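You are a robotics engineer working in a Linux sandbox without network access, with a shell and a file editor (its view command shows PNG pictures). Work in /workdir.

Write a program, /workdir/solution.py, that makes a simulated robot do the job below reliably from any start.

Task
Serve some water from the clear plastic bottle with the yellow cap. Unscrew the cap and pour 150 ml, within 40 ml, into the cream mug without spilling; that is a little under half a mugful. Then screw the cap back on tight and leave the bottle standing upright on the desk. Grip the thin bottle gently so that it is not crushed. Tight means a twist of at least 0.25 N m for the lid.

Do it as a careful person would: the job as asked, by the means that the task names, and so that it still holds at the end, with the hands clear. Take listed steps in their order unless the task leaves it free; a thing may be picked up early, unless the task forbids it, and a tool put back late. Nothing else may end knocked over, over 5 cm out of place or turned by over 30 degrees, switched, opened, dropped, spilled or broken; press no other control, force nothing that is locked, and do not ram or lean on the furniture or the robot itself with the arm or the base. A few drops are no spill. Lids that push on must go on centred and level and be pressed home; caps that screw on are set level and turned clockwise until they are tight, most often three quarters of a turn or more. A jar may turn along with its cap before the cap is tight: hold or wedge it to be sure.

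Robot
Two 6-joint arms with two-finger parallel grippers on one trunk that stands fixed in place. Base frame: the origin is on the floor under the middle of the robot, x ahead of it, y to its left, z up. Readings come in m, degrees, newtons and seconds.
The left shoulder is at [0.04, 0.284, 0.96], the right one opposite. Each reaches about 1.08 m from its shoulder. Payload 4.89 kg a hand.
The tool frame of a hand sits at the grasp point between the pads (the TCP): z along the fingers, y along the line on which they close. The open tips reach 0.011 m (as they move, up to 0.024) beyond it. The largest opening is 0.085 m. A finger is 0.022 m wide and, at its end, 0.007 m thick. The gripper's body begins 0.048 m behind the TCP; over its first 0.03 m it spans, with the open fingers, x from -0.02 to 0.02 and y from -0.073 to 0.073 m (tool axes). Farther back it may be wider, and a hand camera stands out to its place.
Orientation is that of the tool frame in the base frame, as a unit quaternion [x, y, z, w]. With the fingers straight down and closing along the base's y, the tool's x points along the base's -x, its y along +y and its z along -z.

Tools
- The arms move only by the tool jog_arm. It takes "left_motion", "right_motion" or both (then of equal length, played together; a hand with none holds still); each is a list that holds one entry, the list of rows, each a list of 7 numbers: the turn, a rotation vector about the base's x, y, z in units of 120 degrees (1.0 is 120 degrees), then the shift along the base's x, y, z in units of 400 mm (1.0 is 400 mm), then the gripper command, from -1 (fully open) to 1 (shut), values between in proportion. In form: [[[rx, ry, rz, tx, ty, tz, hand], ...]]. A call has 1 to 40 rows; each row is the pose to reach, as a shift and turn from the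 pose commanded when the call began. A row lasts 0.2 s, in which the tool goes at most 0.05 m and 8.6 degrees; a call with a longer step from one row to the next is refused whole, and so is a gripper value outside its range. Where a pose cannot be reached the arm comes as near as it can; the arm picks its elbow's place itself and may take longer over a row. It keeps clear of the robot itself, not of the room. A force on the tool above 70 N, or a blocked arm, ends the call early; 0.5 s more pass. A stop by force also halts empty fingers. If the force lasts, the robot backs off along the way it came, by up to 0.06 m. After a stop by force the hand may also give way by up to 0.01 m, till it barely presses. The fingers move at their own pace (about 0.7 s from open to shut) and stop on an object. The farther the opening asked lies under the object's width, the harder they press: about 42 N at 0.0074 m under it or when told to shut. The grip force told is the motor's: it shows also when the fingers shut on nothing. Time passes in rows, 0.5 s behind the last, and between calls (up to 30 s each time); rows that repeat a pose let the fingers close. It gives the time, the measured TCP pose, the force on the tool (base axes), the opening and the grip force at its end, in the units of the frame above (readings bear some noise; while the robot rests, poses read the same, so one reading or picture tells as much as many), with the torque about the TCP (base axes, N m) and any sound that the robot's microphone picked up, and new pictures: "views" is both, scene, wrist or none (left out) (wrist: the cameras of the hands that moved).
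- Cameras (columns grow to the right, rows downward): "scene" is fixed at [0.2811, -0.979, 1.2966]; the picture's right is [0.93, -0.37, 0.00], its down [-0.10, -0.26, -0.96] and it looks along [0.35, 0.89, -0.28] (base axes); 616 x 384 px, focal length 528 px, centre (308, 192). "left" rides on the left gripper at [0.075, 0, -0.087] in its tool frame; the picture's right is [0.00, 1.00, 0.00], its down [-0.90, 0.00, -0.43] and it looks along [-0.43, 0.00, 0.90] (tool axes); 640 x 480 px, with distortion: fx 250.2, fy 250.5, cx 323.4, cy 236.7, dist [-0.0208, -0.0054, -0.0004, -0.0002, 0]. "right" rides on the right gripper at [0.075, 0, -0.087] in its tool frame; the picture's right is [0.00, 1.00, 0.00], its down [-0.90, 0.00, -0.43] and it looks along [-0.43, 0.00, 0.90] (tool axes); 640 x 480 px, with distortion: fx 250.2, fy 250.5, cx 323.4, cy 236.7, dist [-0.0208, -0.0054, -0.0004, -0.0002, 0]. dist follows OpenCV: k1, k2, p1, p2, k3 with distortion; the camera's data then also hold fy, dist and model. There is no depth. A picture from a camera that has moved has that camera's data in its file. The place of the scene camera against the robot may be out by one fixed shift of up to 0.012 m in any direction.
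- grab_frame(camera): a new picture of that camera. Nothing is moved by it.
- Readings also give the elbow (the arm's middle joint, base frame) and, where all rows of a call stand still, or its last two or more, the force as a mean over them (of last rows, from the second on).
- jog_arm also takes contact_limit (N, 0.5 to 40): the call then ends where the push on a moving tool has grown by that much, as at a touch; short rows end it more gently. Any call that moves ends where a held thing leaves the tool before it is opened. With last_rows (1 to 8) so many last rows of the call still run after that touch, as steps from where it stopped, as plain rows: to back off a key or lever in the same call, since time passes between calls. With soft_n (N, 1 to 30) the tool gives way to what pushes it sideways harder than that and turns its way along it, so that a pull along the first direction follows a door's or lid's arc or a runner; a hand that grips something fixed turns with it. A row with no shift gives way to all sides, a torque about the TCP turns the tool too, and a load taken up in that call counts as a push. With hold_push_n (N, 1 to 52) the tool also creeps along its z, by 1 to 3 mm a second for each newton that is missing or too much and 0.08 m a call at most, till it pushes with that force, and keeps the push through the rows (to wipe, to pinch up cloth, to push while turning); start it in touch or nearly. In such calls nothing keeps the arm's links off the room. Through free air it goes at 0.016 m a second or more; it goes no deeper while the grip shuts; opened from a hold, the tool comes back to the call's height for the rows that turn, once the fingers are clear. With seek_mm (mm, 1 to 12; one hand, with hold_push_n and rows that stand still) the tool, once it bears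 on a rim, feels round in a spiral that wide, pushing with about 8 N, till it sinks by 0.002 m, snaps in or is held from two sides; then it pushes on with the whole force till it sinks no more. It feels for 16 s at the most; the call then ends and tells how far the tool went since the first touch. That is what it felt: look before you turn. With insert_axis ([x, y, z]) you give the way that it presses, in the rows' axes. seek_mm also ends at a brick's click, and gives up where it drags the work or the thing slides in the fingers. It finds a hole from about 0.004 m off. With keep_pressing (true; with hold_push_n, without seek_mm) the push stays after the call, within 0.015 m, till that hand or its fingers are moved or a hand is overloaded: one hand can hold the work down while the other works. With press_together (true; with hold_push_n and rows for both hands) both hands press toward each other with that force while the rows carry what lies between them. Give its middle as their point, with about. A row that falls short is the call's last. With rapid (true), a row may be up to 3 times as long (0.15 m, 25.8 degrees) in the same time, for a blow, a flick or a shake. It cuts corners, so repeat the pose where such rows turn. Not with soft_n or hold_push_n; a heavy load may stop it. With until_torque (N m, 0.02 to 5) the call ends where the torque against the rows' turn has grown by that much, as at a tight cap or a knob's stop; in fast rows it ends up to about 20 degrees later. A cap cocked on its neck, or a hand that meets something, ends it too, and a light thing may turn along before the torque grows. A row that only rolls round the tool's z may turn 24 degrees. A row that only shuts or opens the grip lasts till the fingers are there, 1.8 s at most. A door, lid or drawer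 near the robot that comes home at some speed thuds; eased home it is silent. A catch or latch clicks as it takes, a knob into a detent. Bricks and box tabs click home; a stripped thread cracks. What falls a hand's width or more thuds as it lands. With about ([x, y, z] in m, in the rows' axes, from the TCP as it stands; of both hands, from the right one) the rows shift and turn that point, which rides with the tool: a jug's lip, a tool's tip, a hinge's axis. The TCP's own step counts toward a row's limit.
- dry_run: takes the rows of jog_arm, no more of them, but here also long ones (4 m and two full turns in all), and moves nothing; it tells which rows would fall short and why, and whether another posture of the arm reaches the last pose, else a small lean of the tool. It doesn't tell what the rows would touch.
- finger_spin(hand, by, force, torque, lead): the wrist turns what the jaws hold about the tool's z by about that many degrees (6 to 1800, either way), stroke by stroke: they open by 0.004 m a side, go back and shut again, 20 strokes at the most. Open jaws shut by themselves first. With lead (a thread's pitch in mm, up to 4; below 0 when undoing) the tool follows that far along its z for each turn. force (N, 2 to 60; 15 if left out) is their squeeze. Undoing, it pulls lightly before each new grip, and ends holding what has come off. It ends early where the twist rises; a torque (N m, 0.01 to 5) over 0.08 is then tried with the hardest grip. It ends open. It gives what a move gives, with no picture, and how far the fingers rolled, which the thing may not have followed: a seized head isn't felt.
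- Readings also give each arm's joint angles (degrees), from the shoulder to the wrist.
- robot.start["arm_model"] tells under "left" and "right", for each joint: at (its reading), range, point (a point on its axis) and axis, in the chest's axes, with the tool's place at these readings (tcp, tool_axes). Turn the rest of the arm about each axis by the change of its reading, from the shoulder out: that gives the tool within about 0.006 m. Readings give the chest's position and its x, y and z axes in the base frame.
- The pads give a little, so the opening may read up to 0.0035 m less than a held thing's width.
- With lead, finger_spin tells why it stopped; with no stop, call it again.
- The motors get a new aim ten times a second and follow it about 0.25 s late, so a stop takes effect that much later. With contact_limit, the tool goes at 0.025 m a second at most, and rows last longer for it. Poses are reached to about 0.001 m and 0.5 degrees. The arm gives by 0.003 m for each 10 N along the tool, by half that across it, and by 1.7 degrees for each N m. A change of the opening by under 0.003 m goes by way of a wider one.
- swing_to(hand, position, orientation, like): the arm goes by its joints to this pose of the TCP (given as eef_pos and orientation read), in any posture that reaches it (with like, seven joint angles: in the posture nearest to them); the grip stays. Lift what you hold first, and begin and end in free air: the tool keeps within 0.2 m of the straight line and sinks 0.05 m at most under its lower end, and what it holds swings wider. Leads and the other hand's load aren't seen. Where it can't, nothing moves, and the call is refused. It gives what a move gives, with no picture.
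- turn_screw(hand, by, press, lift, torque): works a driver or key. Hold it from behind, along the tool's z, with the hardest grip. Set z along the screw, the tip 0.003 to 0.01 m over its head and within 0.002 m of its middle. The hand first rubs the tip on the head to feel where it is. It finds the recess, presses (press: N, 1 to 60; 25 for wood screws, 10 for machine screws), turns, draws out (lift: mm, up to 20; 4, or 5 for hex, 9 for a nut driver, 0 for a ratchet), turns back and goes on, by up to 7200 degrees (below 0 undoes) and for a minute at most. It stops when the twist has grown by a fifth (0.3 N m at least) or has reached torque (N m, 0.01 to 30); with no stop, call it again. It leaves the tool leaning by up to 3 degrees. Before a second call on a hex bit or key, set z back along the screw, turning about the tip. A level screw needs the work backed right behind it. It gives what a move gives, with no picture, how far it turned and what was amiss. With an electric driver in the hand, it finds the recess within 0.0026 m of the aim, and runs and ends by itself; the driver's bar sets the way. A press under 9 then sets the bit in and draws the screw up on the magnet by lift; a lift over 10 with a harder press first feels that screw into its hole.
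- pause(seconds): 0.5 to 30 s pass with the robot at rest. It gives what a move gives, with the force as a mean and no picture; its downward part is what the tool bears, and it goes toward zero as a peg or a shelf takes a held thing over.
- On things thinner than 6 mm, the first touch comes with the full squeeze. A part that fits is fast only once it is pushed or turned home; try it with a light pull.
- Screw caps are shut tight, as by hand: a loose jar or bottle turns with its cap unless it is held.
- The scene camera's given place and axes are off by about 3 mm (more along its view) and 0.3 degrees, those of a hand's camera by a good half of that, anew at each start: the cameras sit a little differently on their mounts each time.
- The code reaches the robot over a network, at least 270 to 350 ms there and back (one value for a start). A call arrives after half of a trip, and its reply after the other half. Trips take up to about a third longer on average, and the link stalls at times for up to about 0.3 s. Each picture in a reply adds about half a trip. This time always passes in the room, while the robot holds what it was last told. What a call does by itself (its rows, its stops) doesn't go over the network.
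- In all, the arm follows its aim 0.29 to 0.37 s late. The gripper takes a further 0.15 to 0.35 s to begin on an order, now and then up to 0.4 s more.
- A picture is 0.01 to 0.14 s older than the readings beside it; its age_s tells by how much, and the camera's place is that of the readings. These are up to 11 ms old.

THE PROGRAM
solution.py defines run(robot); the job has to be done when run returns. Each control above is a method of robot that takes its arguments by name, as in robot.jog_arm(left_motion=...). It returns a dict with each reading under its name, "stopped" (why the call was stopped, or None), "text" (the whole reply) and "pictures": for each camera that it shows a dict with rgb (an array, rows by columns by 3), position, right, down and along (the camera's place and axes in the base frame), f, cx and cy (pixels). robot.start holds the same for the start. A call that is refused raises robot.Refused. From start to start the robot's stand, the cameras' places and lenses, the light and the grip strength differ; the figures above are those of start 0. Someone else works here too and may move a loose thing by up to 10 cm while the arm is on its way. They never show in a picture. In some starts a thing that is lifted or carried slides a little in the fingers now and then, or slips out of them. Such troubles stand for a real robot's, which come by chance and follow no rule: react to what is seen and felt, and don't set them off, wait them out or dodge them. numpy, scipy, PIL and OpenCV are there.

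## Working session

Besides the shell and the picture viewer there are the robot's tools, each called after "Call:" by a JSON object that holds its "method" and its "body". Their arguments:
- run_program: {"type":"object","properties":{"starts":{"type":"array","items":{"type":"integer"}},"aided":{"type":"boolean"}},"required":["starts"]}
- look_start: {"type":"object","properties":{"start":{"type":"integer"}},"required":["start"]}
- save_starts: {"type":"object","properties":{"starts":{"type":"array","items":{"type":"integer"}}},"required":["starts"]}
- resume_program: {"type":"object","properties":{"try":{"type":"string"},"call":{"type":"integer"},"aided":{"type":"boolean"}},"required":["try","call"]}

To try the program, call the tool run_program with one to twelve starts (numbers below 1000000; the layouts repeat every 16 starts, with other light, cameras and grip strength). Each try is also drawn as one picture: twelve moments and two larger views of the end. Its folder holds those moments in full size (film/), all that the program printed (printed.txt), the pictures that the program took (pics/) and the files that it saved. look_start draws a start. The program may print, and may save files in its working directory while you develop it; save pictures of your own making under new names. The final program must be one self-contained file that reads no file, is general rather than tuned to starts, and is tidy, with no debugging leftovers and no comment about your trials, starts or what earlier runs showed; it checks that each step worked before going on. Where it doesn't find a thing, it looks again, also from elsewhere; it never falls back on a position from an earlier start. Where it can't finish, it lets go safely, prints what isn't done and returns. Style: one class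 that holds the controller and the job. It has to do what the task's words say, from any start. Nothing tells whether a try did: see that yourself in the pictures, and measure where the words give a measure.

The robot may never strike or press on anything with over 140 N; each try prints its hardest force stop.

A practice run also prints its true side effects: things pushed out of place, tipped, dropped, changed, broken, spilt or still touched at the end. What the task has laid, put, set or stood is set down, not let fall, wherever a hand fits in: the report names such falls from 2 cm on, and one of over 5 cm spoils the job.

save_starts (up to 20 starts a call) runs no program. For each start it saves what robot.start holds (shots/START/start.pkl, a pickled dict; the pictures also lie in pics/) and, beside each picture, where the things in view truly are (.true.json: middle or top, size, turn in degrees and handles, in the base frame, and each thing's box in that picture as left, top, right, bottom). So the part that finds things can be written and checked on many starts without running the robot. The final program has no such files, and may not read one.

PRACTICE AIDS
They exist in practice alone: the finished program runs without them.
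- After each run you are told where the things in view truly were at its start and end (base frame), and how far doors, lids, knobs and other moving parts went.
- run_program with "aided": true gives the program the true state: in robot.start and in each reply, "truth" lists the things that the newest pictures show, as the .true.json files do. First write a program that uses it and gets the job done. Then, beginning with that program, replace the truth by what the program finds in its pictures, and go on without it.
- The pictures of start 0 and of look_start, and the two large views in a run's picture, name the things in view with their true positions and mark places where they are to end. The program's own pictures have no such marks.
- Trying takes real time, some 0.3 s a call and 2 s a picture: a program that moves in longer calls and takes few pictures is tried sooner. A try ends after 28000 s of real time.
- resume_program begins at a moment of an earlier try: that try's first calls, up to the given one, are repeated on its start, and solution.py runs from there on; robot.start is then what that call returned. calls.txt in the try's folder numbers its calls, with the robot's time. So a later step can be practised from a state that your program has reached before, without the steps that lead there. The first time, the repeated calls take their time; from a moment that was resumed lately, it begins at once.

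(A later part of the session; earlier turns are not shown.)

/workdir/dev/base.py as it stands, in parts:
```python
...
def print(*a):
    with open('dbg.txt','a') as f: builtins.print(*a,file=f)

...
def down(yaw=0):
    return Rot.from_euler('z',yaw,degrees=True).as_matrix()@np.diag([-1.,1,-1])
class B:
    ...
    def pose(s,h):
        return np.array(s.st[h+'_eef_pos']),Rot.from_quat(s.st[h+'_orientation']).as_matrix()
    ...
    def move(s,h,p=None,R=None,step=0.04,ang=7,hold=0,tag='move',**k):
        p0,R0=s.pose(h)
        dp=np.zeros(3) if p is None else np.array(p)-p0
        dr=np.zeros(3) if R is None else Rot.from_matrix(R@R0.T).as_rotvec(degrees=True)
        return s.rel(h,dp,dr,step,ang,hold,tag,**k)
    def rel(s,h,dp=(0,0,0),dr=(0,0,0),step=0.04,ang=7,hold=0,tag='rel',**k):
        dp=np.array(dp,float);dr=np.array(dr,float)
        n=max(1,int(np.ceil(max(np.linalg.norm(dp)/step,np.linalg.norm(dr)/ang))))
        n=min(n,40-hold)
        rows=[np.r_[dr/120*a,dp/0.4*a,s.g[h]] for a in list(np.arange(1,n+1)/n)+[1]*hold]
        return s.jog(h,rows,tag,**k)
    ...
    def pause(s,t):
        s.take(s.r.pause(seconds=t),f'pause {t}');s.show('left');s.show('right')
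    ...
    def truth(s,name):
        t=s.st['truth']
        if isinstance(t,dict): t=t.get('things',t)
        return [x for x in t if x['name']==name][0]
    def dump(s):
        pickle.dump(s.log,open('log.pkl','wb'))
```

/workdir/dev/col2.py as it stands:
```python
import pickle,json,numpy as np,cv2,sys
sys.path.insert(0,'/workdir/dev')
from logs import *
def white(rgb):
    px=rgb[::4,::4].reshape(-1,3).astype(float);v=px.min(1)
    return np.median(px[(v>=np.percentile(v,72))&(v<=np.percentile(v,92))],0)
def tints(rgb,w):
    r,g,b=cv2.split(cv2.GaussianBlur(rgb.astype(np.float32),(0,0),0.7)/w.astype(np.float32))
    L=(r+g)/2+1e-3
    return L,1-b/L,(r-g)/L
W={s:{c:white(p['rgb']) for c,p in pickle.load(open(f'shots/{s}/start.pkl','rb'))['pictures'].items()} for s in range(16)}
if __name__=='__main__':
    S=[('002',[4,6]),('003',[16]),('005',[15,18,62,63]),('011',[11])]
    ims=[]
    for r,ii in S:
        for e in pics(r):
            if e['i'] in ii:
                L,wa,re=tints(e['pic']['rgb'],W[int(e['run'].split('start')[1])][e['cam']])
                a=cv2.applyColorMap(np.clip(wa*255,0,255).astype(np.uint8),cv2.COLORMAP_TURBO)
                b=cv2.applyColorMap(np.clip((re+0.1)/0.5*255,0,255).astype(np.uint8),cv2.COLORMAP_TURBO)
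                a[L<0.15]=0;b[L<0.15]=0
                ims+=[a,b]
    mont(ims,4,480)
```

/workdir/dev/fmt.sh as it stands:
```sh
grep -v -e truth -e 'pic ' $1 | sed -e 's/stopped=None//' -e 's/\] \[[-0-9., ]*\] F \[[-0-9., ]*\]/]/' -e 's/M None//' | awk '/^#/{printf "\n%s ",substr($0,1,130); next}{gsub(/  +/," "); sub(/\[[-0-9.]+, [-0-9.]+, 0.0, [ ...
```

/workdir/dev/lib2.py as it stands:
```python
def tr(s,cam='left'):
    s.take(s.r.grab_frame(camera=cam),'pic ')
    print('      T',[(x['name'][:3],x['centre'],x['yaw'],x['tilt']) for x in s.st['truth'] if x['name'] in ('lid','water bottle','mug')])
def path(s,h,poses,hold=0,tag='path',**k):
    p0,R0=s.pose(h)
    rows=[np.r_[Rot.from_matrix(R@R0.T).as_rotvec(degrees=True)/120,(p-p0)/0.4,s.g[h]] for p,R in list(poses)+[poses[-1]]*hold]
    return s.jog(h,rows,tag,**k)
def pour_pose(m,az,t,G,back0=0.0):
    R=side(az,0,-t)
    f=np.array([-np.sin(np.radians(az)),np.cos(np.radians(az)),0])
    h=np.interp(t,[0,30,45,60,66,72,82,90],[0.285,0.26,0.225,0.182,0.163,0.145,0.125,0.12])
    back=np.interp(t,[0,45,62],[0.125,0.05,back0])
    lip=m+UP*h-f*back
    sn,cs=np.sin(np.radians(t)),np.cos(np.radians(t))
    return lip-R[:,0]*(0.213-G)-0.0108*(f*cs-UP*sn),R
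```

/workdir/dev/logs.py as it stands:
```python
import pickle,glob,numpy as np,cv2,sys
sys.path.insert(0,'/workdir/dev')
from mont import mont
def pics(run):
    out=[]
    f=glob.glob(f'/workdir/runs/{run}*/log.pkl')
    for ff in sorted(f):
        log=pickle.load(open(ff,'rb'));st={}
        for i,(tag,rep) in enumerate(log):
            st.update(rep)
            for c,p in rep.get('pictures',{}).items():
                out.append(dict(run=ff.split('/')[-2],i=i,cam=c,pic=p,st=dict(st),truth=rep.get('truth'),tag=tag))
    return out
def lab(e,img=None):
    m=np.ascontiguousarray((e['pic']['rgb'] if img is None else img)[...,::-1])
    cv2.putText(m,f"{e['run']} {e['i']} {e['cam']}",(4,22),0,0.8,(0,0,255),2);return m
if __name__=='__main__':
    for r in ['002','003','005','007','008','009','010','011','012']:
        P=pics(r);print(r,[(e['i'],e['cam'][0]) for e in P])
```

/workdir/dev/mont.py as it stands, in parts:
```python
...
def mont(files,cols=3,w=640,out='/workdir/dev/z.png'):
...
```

```bash
cd /workdir; bash dev/fmt.sh runs/013_start1/dbg.txt | grep -e pause -e 'rel left' | sed -e 's/| right[^|]*|/|/' -e 's/w 0.0309 g [0-9.]* j6 [-0-9.]*\]//' -e 's/stopped=stopped in/ST/' | cut -c1-250; grep -A4 'pause 1' runs/013_start1/dbg.txt | grep 'T \[(' | cut -c1-150
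```

```text
#1 t=116.5 pause 0.5    left [0.6801, 0.0297, 1.0082] M [-0.03, -0.02, -0.02] T [-0.01, 0.01, -0.01]  |
#7 t=126.5 rel left ST row 11 (left hand): the force on the tool changed by as much as was asked; the commanded po  left [0.6801, 0.0307, 0.9708] T [-0.03, -0.09, 0.0]  |
#8 t=128.4 pause 1    left [0.6801, 0.0307, 0.9708] M [0.02, 0.55, 0.08] T [-0.06, -0.07, 0.02]  | T [('wat', [0.68, 0.03, 0.857], -5.0, 0), ('mug', [0.74, 0.212, 0.797], -90.0, 0), ('lid', [0.681, 0.03, 0.963], -89.0, 0)] |
#10 t=131.0 rel left    left [0.6802, 0.0305, 0.9855] T [0.01, -0.01, 0.0]  |OFFSET 0.002 0 |
#14 t=136.8 rel left ST row 9 (left hand): the force on the tool changed by as much as was asked; the commanded po  left [0.6822, 0.0311, 0.9759] T [-0.04, 0.03, 0.0]  |
#15 t=138.8 pause 1    left [0.6822, 0.0311, 0.9759] M [0.09, 0.15, 0.13] T [-0.03, -0.02, 0.01]  | T [('wat', [0.68, 0.031, 0.857], -5.0, 0), ('mug', [0.74, 0.212, 0.797], -90.0, 0), ('lid', [0.683, 0.031, 0.97], -89.0, 0)] |
#17 t=141.3 rel left    left [0.6822, 0.0311, 0.9907] T [-0.03, 0.0, -0.01]  |OFFSET 0.003 0 |
#21 t=146.2 rel left ST row 5 (left hand): the force on the tool changed by as much as was asked; the commanded po  left [0.6826, 0.0307, 0.9846] T [0.0, 0.0, 0.02]  |
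#22 t=148.1 pause 1    left [0.6831, 0.0312, 0.9847] M [-0.66, -1.11, 0.38] T [-0.05, -0.03, -0.01]  | T [('wat', [0.68, 0.031, 0.857], -5.0, 0), ('mug', [0.74, 0.212, 0.797], -90.0, 0), ('lid', [0.684, 0.031, 0.978], -89.0, 0)] |
#24 t=150.6 rel left    left [0.6835, 0.0316, 0.9991] T [0.01, 0.01, 0.02]  |OFFSET 0.004 0 |
#28 t=156.5 rel left ST row 9 (left hand): the force on the tool changed by as much as was asked; the commanded po  left [0.6839, 0.0305, 0.9759] T [-0.04, 0.02, -0.02]  |
#29 t=158.4 pause 1    left [0.6828, 0.0312, 0.9759] M [-0.23, -0.55, 0.33] T [-0.02, 0.0, 0.02]  | T [('wat', [0.68, 0.031, 0.857], -5.0, 0), ('mug', [0.74, 0.212, 0.797], -90.0, 0), ('lid', [0.683, 0.031, 0.97], -90.0, 0)] |
#31 t=160.9 rel left    left [0.6836, 0.0311, 0.991] T [-0.02, -0.01, 0.01]  |OFFSET 0.006 0 |
#35 t=165.6 rel left ST row 3 (left hand): the force on the tool changed by as much as was asked; the commanded po  left [0.6863, 0.0313, 0.9864] T [0.03, 0.01, -0.01]  |
#36 t=167.6 pause 1    left [0.6863, 0.0313, 0.9864] M [-0.11, 0.0, 0.06] T [-0.02, -0.02, 0.0]  | T [('wat', [0.68, 0.031, 0.857], -6.0, 0), ('mug', [0.74, 0.212, 0.797], -90.0, 0), ('lid', [0.687, 0.031, 0.98], -89.0, 0)] |
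#38 t=170.2 rel left    left [0.686, 0.0313, 1.0012] T [0.01, -0.01, 0.0]  |OFFSET 0 -0.003 |
#42 t=176.3 rel left ST row 9 (left hand): the force on the tool changed by as much as was asked; the commanded po  left [0.6804, 0.0279, 0.9759] T [-0.02, -0.03, -0.02]  |
#43 t=178.2 pause 1    left [0.6804, 0.028, 0.9759] M [-0.19, 0.01, 0.03] T [0.03, -0.01, -0.01]  | T [('wat', [0.68, 0.031, 0.857], -6.0, 0), ('mug', [0.74, 0.212, 0.797], -90.0, 0), ('lid', [0.681, 0.028, 0.97], -89.0, 0)] |
#45 t=180.7 rel left    left [0.6801, 0.0281, 0.991] T [0.04, 0.01, -0.01]  |OFFSET 0 0.005 |
#49 t=185.5 rel left ST row 3 (left hand): the force on the tool changed by as much as was asked; the commanded po  left [0.6797, 0.0356, 0.9865] T [-0.02, 0.02, -0.01]  |
#50 t=187.3 pause 1    left [0.6796, 0.0356, 0.9864] M [-0.09, 0.06, 0.4] T [0.01, 0.0, 0.01]  | T [('wat', [0.68, 0.031, 0.856], -6.0, 0), ('mug', [0.74, 0.212, 0.797], -90.0, 0), ('lid', [0.68, 0.036, 0.98], -89.0, 0)] |
#52 t=189.9 rel left    left [0.6797, 0.0359, 1.0015] T [-0.03, 0.0, 0.01]  |OFFSET -0.003 0 |
#56 t=195.7 rel left ST row 8 (left hand): the force on the tool changed by as much as was asked; the commanded po  left [0.6772, 0.0309, 0.9757] T [0.02, -0.06, -0.01]  |
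#57 t=197.7 pause 1    left [0.6772, 0.0309, 0.9757] M [0.03, 0.11, 0.11] T [0.0, 0.01, -0.05]  | T [('wat', [0.68, 0.031, 0.856], -6.0, 0), ('mug', [0.74, 0.212, 0.797], -90.0, 0), ('lid', [0.677, 0.031, 0.97], -90.0, 0)] |
#59 t=201.2 rel left    left [0.6777, 0.0311, 0.9756] M [1.58, 1.01, 4.76] T [0.0, -0.1, 0.02]  | T [('wat', [0.68, 0.03, 0.857], -6.0, 0), ('mug', [0.74, 0.212, 0.797], -90.0, 0), ('lid', [0.678, 0.031, 0.969], -134.0, 0)] |
#61 t=204.6 rel left    left [0.6774, 0.0308, 0.9756] M [1.29, 0.9, 4.96] T [-0.07, -0.06, 0.04]  | T [('wat', [0.68, 0.03, 0.857], -6.0, 0), ('mug', [0.74, 0.212, 0.797], -90.0, 0), ('lid', [0.677, 0.03, 0.969], -179.0, 1)] |
#63 t=207.9 rel left    left [0.6774, 0.0308, 0.9755] M [0.83, 1.33, 5.3] T [0.0, -0.06, 0.01]  | T [('wat', [0.68, 0.03, 0.857], -6.0, 0), ('mug', [0.74, 0.212, 0.797], -90.0, 0), ('lid', [0.677, 0.031, 0.969], 136.0, 1)] |
#65 t=211.3 rel left    left [0.6772, 0.0311, 0.9754] M [-0.1, 0.87, 5.48] T [0.0, -0.05, -0.01]  | T [('wat', [0.68, 0.03, 0.856], -6.0, 0), ('mug', [0.74, 0.212, 0.797], -90.0, 0), ('lid', [0.677, 0.031, 0.969], 91.0, 1)] |
#67 t=214.7 rel left    left [0.6775, 0.0311, 0.9755] M [0.8, 2.08, 5.2] T [0.05, -0.08, 0.07]  | T [('wat', [0.68, 0.03, 0.857], -6.0, 0), ('mug', [0.74, 0.212, 0.797], -90.0, 0), ('lid', [0.677, 0.032, 0.969], 46.0, 1)] |
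#69 t=218.1 rel left    left [0.6777, 0.0312, 0.9756] M [1.85, 1.11, 5.38] T [0.01, -0.06, 0.02]  | T [('wat', [0.68, 0.03, 0.857], -6.0, 0), ('mug', [0.74, 0.212, 0.797], -90.0, 0), ('lid', [0.678, 0.032, 0.969], 1.0, 0)] |
#71 t=221.4 rel left    left [0.6775, 0.0313, 0.9757] M [1.23, 2.06, 4.89] T [0.0, -0.08, 0.01]  | T [('wat', [0.68, 0.03, 0.857], -6.0, 0), ('mug', [0.74, 0.212, 0.797], -90.0, 0), ('lid', [0.678, 0.031, 0.97], -44.0, 0)] |
      T [('wat', [0.68, 0.03, 0.857], -5.0, 0), ('mug', [0.74, 0.212, 0.797], -90.0, 0), ('lid', [0.681, 0.03, 0.963], -89.0, 0)]
      T [('wat', [0.68, 0.031, 0.857], -5.0, 0), ('mug', [0.74, 0.212, 0.797], -90.0, 0), ('lid', [0.683, 0.031, 0.97], -89.0, 0)]
      T [('wat', [0.68, 0.031, 0.857], -5.0, 0), ('mug', [0.74, 0.212, 0.797], -90.0, 0), ('lid', [0.684, 0.031, 0.978], -89.0, 0)]
      T [('wat', [0.68, 0.031, 0.857], -5.0, 0), ('mug', [0.74, 0.212, 0.797], -90.0, 0), ('lid', [0.683, 0.031, 0.97], -90.0, 0)]
      T [('wat', [0.68, 0.031, 0.857], -6.0, 0), ('mug', [0.74, 0.212, 0.797], -90.0, 0), ('lid', [0.687, 0.031, 0.98], -89.0, 0)]
      T [('wat', [0.68, 0.031, 0.857], -6.0, 0), ('mug', [0.74, 0.212, 0.797], -90.0, 0), ('lid', [0.681, 0.028, 0.97], -89.0, 0)]
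      T [('wat', [0.68, 0.031, 0.856], -6.0, 0), ('mug', [0.74, 0.212, 0.797], -90.0, 0), ('lid', [0.68, 0.036, 0.98], -89.0, 0)]
      T [('wat', [0.68, 0.031, 0.856], -6.0, 0), ('mug', [0.74, 0.212, 0.797], -90.0, 0), ('lid', [0.677, 0.031, 0.97], -90.0, 0)]
```

```bash
cd /workdir; cat > dev/e10.py <<'EOF'
def run(robot):
    s=B(robot)
    s.g['left']=1;s.g['right']=1-2*0.0585/0.085
    s.pause(0.5)
    s.move('left',None,down(140));tr(s)
    b=np.array(s.truth('water bottle')['centre'])
    for dx,dy,k in [(0.001,0,0),(-0.0015,0,0),(0,0.001,0),(0,-0.0015,0),(0.002,0,4),(0,-0.003,4),(-0.003,0,4),(0,0.005,6)]:
        print('OFFSET',dx,dy)
        s.move('left',[b[0]+dx,b[1]+dy,0.992],down(140),step=0.005);
        s.move('left',[b[0]+dx,b[1]+dy,0.989]);tr(s)
        s.rel('left',[0,0,-0.022],step=0.002,contact_limit=5);tr(s)
        if k:
            for j in range(2):
                s.rel('left',hold=3,hold_push_n=8,seek_mm=k);tr(s)
                if s.pose('left')[0][2]<0.972: break
        s.rel('left',[0,0,0.015],step=0.003,contact_limit=8)
    s.dump()
EOF
cat dev/base.py dev/lib2.py dev/e10.py > solution.py
```

```text
(no output)
```

Call:
{"method": "resume_program", "body": {"try": "005_start1", "call": 62, "aided": true}}

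```text
start 1: the program ran to its end; ended at 225 s after 61 calls; force stops 0; side effects: bottle is still touched; bottle/cap is still touched; picture: runs/014_start1/film.png
truly, at the start (base frame, m): water bottle middle [0.8, 0.0, 0.856], turned 0.0 degrees; mug middle [0.74, 0.212, 0.797], turned -90.0 degrees; lid middle [0.8, 0.0, 0.96], turned 0.0 degrees
truly, at the end (base frame, m): water bottle middle [0.678, 0.031, 0.857], turned -11.0 degrees; mug middle [0.74, 0.212, 0.797], turned -90.0 degrees; lid middle [0.678, 0.031, 0.963], turned -89.0 degrees; tape dispenser middle [0.962, 0.037, 0.776], turned -90.0 degrees; empty tape core middle [0.972, 0.033, 0.787], turned 100.0 degrees; tape spindle middle [0.972, 0.037, 0.787], turned 90.0 degrees; tape end middle [0.927, -0.121, 0.756], slid to 0.0 (shut 0.0, open 0.09); clear tape roll middle [0.951, -0.122, 0.756], turned -90.0 degrees
truly, parts that move: tape end slides from 0 (shut) to 90 (open) mm: 0 at the start, 0 to 0 on the way, 0 at the end
```

```bash
cd /workdir; grep -v -e 'pic ' -e truth runs/014_start1/dbg.txt | sed -e "s/('mug[^)]*), //" -e 's/stopped=stopped in/ST/' -e 's/\] \[[-0-9., ]*\] F \[[-0-9., ]*\]/]/' -e 's/ w 0.03.*//' -e 's/(left hand): the force on the tool changed.*//' | grep -v 'move left' | cut -c1-330 | awk '/OFFSET/{print;next} /^#/{printf "\n%s",$0;next}{gsub(/  +/," ");printf " %s",$0}' | cut -c1-520
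```

```text
#1 t=116.5 pause 0.5 stopped=None   left [0.6801, 0.0297, 1.0082] M [-0.03, -0.02, -0.02] T [-0.01, 0.01, -0.01]  right [0.6803, 0.0306, 0.863] M [-0.02, 0.05, 0.26] T [-0.06, 0.01, 0.03] w 0.0607 g 13.2 [21.8, 40.9, 0.0, 103.3, 54.1, -77.1, -0.1]  left [0.6799, 0.0301, 1.0092] M None T [0.02, -0.02, 0.01]  T [('wat', [0.68, 0.031, 0.856], -5.0, 0), ('lid', [0.68, 0.03, 1.001], -89.0, 1)]OFFSET 0.001 0
  left [0.6811, 0.0306, 0.9918] M None T [0.03, 0.01, -0.02]  left [0.681, 0.0308, 0.9886] M None T [0.02, 0.0, 0.03]  T [('wat', [0.68, 0.031, 0.856], -5.0, 0), ('lid', [0.681, 0.03, 0.981], -89.0, 1)]
#7 t=125.6 rel left ST row 9   left [0.6817, 0.0307, 0.9774] M None T [0.0, 0.03, 0.0]  T [('wat', [0.68, 0.031, 0.856], -5.0, 0), ('lid', [0.682, 0.03, 0.969], -89.0, 1)]
#9 t=128.1 rel left stopped=None   left [0.6812, 0.031, 0.9923] M None T [0.0, -0.01, 0.02]OFFSET -0.0015 0
  left [0.6784, 0.0307, 0.9922] M None T [-0.02, -0.03, -0.01]  left [0.6793, 0.0314, 0.9886] M None T [0.02, -0.01, -0.02]  T [('wat', [0.68, 0.031, 0.856], -5.0, 0), ('lid', [0.68, 0.031, 0.981], -89.0, 1)]
#13 t=134.4 rel left ST row 11   left [0.6789, 0.0311, 0.9709] M None T [-0.03, -0.01, -0.01]  T [('wat', [0.68, 0.03, 0.857], -6.0, 0), ('lid', [0.679, 0.031, 0.963], -89.0, 0)]
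#15 t=136.6 rel left ST row 3   left [0.6786, 0.0316, 0.971] M None T [0.05, 0.01, -0.01]OFFSET 0 0.001
  left [0.68, 0.0322, 0.9925] M None T [0.01, 0.01, -0.03]  left [0.6801, 0.032, 0.9892] M None T [-0.01, -0.01, 0.0]  T [('wat', [0.679, 0.031, 0.857], -7.0, 0), ('lid', [0.68, 0.032, 0.981], -89.0, 0)]
#19 t=143.3 rel left ST row 9   left [0.6804, 0.0314, 0.9774] M None T [-0.02, 0.04, 0.03]  T [('wat', [0.679, 0.031, 0.857], -7.0, 0), ('lid', [0.681, 0.031, 0.97], -89.0, 0)]
#21 t=145.9 rel left stopped=None   left [0.6802, 0.0313, 0.9923] M None T [0.02, 0.01, -0.03]OFFSET 0 -0.0015
  left [0.6801, 0.0296, 0.992] M None T [-0.05, 0.01, 0.01]  left [0.6801, 0.03, 0.9889] M None T [-0.01, 0.0, 0.03]  T [('wat', [0.679, 0.031, 0.857], -7.0, 0), ('lid', [0.681, 0.03, 0.981], -89.0, 0)]
#25 t=151.6 rel left ST row 9   left [0.6803, 0.0298, 0.9773] M None T [0.04, -0.01, 0.01]  T [('wat', [0.679, 0.031, 0.857], -7.0, 0), ('lid', [0.68, 0.03, 0.969], -89.0, 0)]
#27 t=154.1 rel left stopped=None   left [0.6797, 0.0298, 0.9924] M None T [-0.02, -0.05, -0.04]OFFSET 0.002 0
  left [0.6821, 0.0308, 0.9911] M None T [-0.01, 0.01, 0.0]  left [0.6817, 0.0307, 0.9897] M None T [-0.01, -0.01, 0.03]  T [('wat', [0.679, 0.031, 0.857], -7.0, 0), ('lid', [0.682, 0.03, 0.981], -89.0, 0)]
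#31 t=159.5 rel left ST row 8   left [0.6821, 0.0306, 0.9775] M None T [0.0, 0.0, -0.01]  T [('wat', [0.679, 0.031, 0.857], -7.0, 0), ('lid', [0.682, 0.03, 0.969], -89.0, 0)]
#33 t=166.5 rel left ST row 4 (left hand): it sank and bears again, or is held from two sides; the commanded pose is now the measured one the left tool went since the first touch: [-0.0023, 0.001, -0.0063] | stopped in row 4 (left hand): it sank and bears again, or is held from two sides; the commanded pose is now the measured o  left [0.6791, 0.0317, 0.9711] M [0.09, -0.66, 6.74] T [0.01, 0.0, 0.01]  T [('wat', [0.679, 0.031, 0.857], -7.0, 0), ('lid', [0.679, 0.031, 0.963], -89.0, 0)]
#35 t=169.1 rel left stopped=None   left [0.6792, 0.0317, 0.9857] M None T [0.05, 0.02, -0.02]OFFSET 0 -0.003
  left [0.6796, 0.0278, 0.992] M None T [-0.03, -0.02, -0.02]  left [0.6805, 0.0285, 0.9886] M None T [0.0, -0.02, -0.02]  T [('wat', [0.679, 0.031, 0.857], -7.0, 0), ('lid', [0.681, 0.028, 0.981], -89.0, 0)]
#39 t=174.8 rel left ST row 8   left [0.6806, 0.0283, 0.9776] M None T [0.0, 0.02, -0.01]  T [('wat', [0.679, 0.031, 0.857], -7.0, 0), ('lid', [0.681, 0.028, 0.97], -89.0, 0)]
#41 t=185.8 rel left ST row 4 (left hand): it sank and bears again, or is held from two sides; the commanded pose is now the measured one the left tool went since the first touch: [-0.0015, 0.0035, -0.0064] | stopped in row 4 (left hand): it sank and bears again, or is held from two sides; the commanded pose is now the measured   left [0.679, 0.0316, 0.9711] M [-0.11, -0.14, 7.52] T [-0.01, -0.01, 0.01]  T [('wat', [0.679, 0.031, 0.857], -9.0, 0), ('lid', [0.679, 0.031, 0.963], -89.0, 0)]
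#43 t=188.0 rel left ST row 4   left [0.6791, 0.0316, 0.9714] M None T [0.01, 0.03, -0.03]OFFSET -0.003 0
  left [0.6774, 0.0304, 0.9922] M None T [-0.01, -0.01, -0.01]  left [0.6766, 0.0312, 0.9886] M None T [0.02, -0.01, 0.0]  T [('wat', [0.679, 0.031, 0.857], -9.0, 0), ('lid', [0.677, 0.031, 0.981], -89.0, 0)]
#47 t=194.4 rel left ST row 9   left [0.6771, 0.0316, 0.9775] M None T [0.01, -0.01, -0.02]  T [('wat', [0.679, 0.031, 0.857], -9.0, 0), ('lid', [0.677, 0.031, 0.97], -89.0, 0)]
#49 t=199.8 rel left ST row 4 (left hand): it sank and bears again, or is held from two sides; the commanded pose is now the measured one the left tool went since the first touch: [0.0018, -0.0004, -0.0063] | stopped in row 4 (left hand): it sank and bears again, or is held from two sides; the commanded pose is now the measured   left [0.6789, 0.0311, 0.9708] M [-1.05, -0.38, 6.62] T [-0.03, -0.06, 0.0]  T [('wat', [0.679, 0.031, 0.857], -10.0, 0), ('lid', [0.679, 0.031, 0.963], -89.0, 0)]
#51 t=202.0 rel left ST row 3   left [0.679, 0.0314, 0.971] M None T [-0.01, -0.02, 0.05]OFFSET 0 0.005
  left [0.6807, 0.0359, 0.9925] M None T [-0.03, -0.04, -0.01]  left [0.6793, 0.0359, 0.989] M None T [0.01, -0.04, 0.03]  T [('wat', [0.679, 0.031, 0.857], -10.0, 0), ('lid', [0.68, 0.035, 0.981], -89.0, 0)]
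#55 t=207.6 rel left ST row 4   left [0.6793, 0.0356, 0.9865] M None T [0.0, 0.02, -0.02]  T [('wat', [0.679, 0.031, 0.857], -10.0, 0), ('lid', [0.68, 0.035, 0.979], -89.0, 0)]
#57 t=216.3 rel left ST row 4 (left hand): it sank and bears again, or is held from two sides; the commanded pose is now the measured one the left tool went since the first touch: [0.0016, -0.0027, -0.0089] | stopped in row 4 (left hand): it sank and bears again, or is held from two sides; the commanded pose is now the measured   left [0.6806, 0.0326, 0.9772] M [-0.96, -0.1, 7.15] T [-0.03, 0.04, -0.01]  T [('wat', [0.679, 0.031, 0.857], -10.0, 0), ('lid', [0.681, 0.032, 0.97], -89.0, 1)]
#59 t=222.8 rel left ST row 4 (left hand): it sank and bears again, or is held from two sides; the commanded pose is now the measured one the left tool went since the first touch: [-0.003, -0.0012, -0.0063] | stopped in row 4 (left hand): it sank and bears again, or is held from two sides; the commanded pose is now the measured   left [0.6776, 0.031, 0.9711] M [-0.05, 0.19, 7.04] T [0.01, -0.01, -0.01]  T [('wat', [0.678, 0.031, 0.857], -11.0, 0), ('lid', [0.678, 0.031, 0.963], -89.0, 0)]
#61 t=225.0 rel left ST row 3   left [0.6777, 0.0311, 0.9711] M None T [-0.02, 0.03, -0.01]
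```

```bash
cd /workdir; cat > dev/col3.py <<'EOF'
from col2 import *
def yellow(L,wa,re):
    return np.minimum.reduce([wa/0.40,re/0.115,L*wa/0.17,(0.6-re)/0.2])
S=[('002',4,(260,10,380,100)),('005',15,(250,0,390,105)),('005',63,(250,0,390,105)),('011',11,(250,0,390,105)),('005',18,(250,230,390,335)),('005',62,(250,215,390,335)),('012',13,(250,230,390,335)),('003',16,(260,200,380,290)),('008',12,(250,0,390,105)),('008',17,(250,190,390,295)),('007',21,(250,0,390,105)),('007',36,(250,0,390,105))]
ims=[]
for r,i,(a,b,c,d) in S:
    e=[e for e in pics(r) if e['i']==i][0]
    y=yellow(*tints(e['pic']['rgb'],W[int(e['run'].split('start')[1])][e['cam']]))
    im=cv2.resize(np.clip(e['pic']['rgb'][b:d,a:c,::-1]*1.4,0,255).astype(np.uint8),None,fx=4,fy=4,interpolation=cv2.INTER_CUBIC)
    m=(cv2.resize(y[b:d,a:c],None,fx=4,fy=4)>1).astype(np.uint8)
    cv2.drawContours(im,cv2.findContours(m,cv2.RETR_LIST,cv2.CHAIN_APPROX_NONE)[0],-1,(255,0,0),1)
    ims.append(im)
mont(ims,4,480)
EOF
cd dev; python3 col3.py
```

```text
Traceback (most recent call last):
  File "/workdir/dev/col3.py", line 1, in <module>
    from col2 import *
  File "/workdir/dev/col2.py", line 11, in <module>
    W={s:{c:white(p['rgb']) for c,p in pickle.load(open(f'shots/{s}/start.pkl','rb'))['pictures'].items()} for s in range(16)}
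                                                   ~~~~^^^^^^^^^^^^^^^^^^^^^^^^^^^^^
FileNotFoundError: [Errno 2] No such file or directory: 'shots/0/start.pkl'
```

View /workdir/dev/z.png

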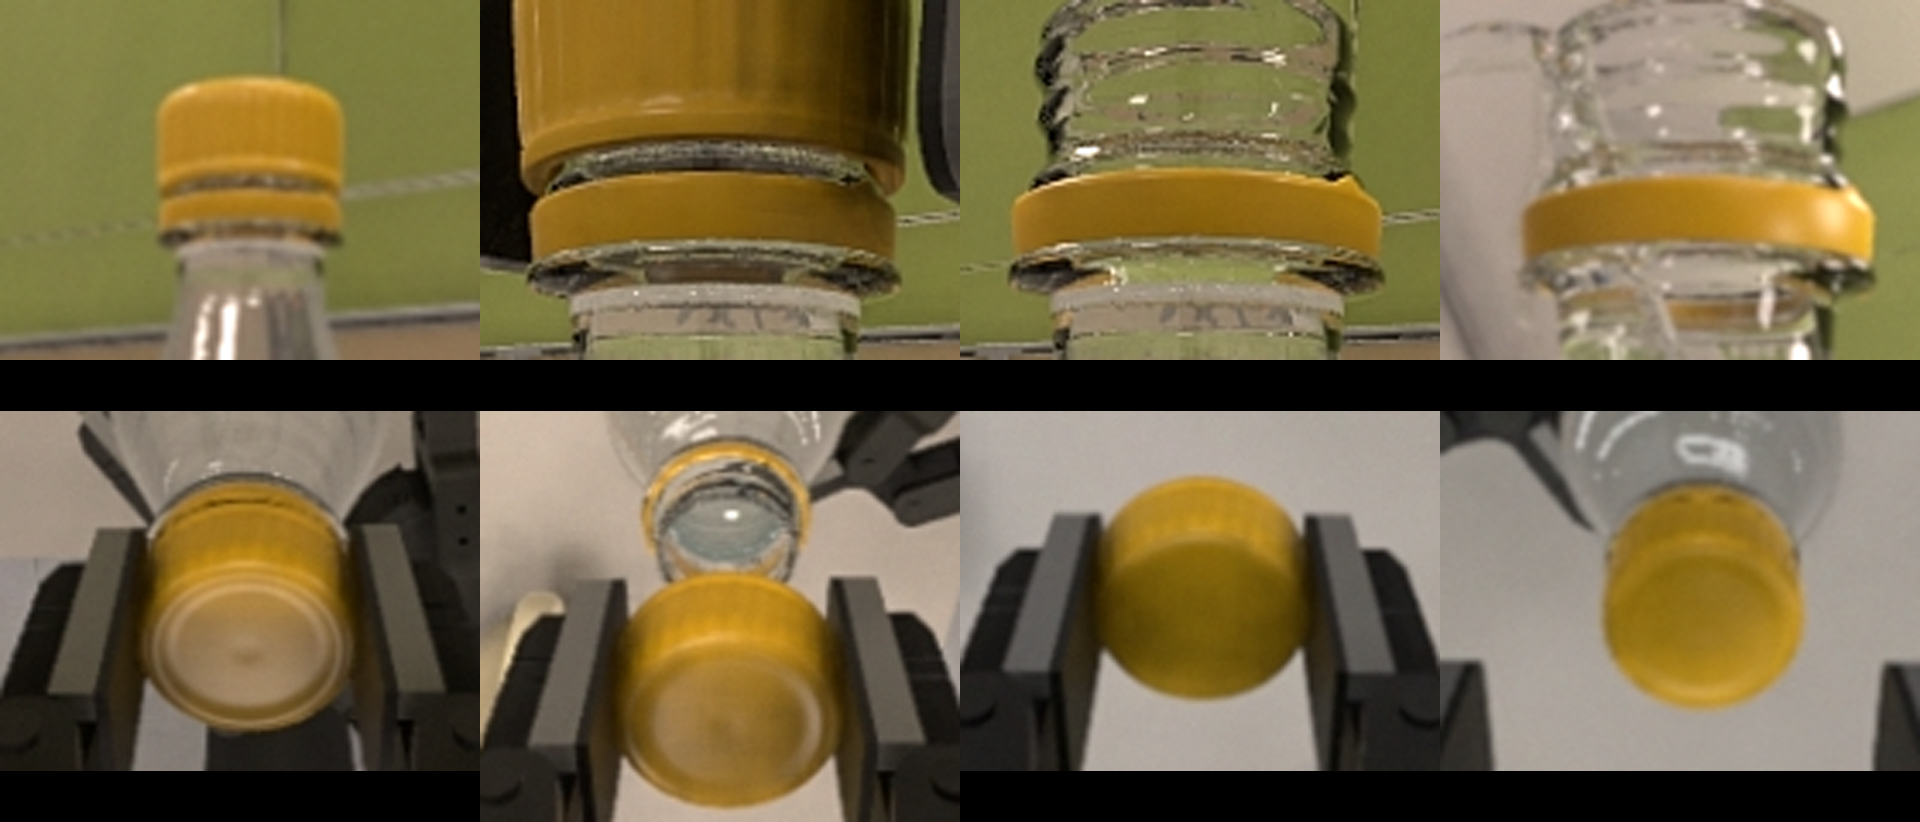

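```bash
cd /workdir; python3 dev/col3.py
```

```text
(no output)
```

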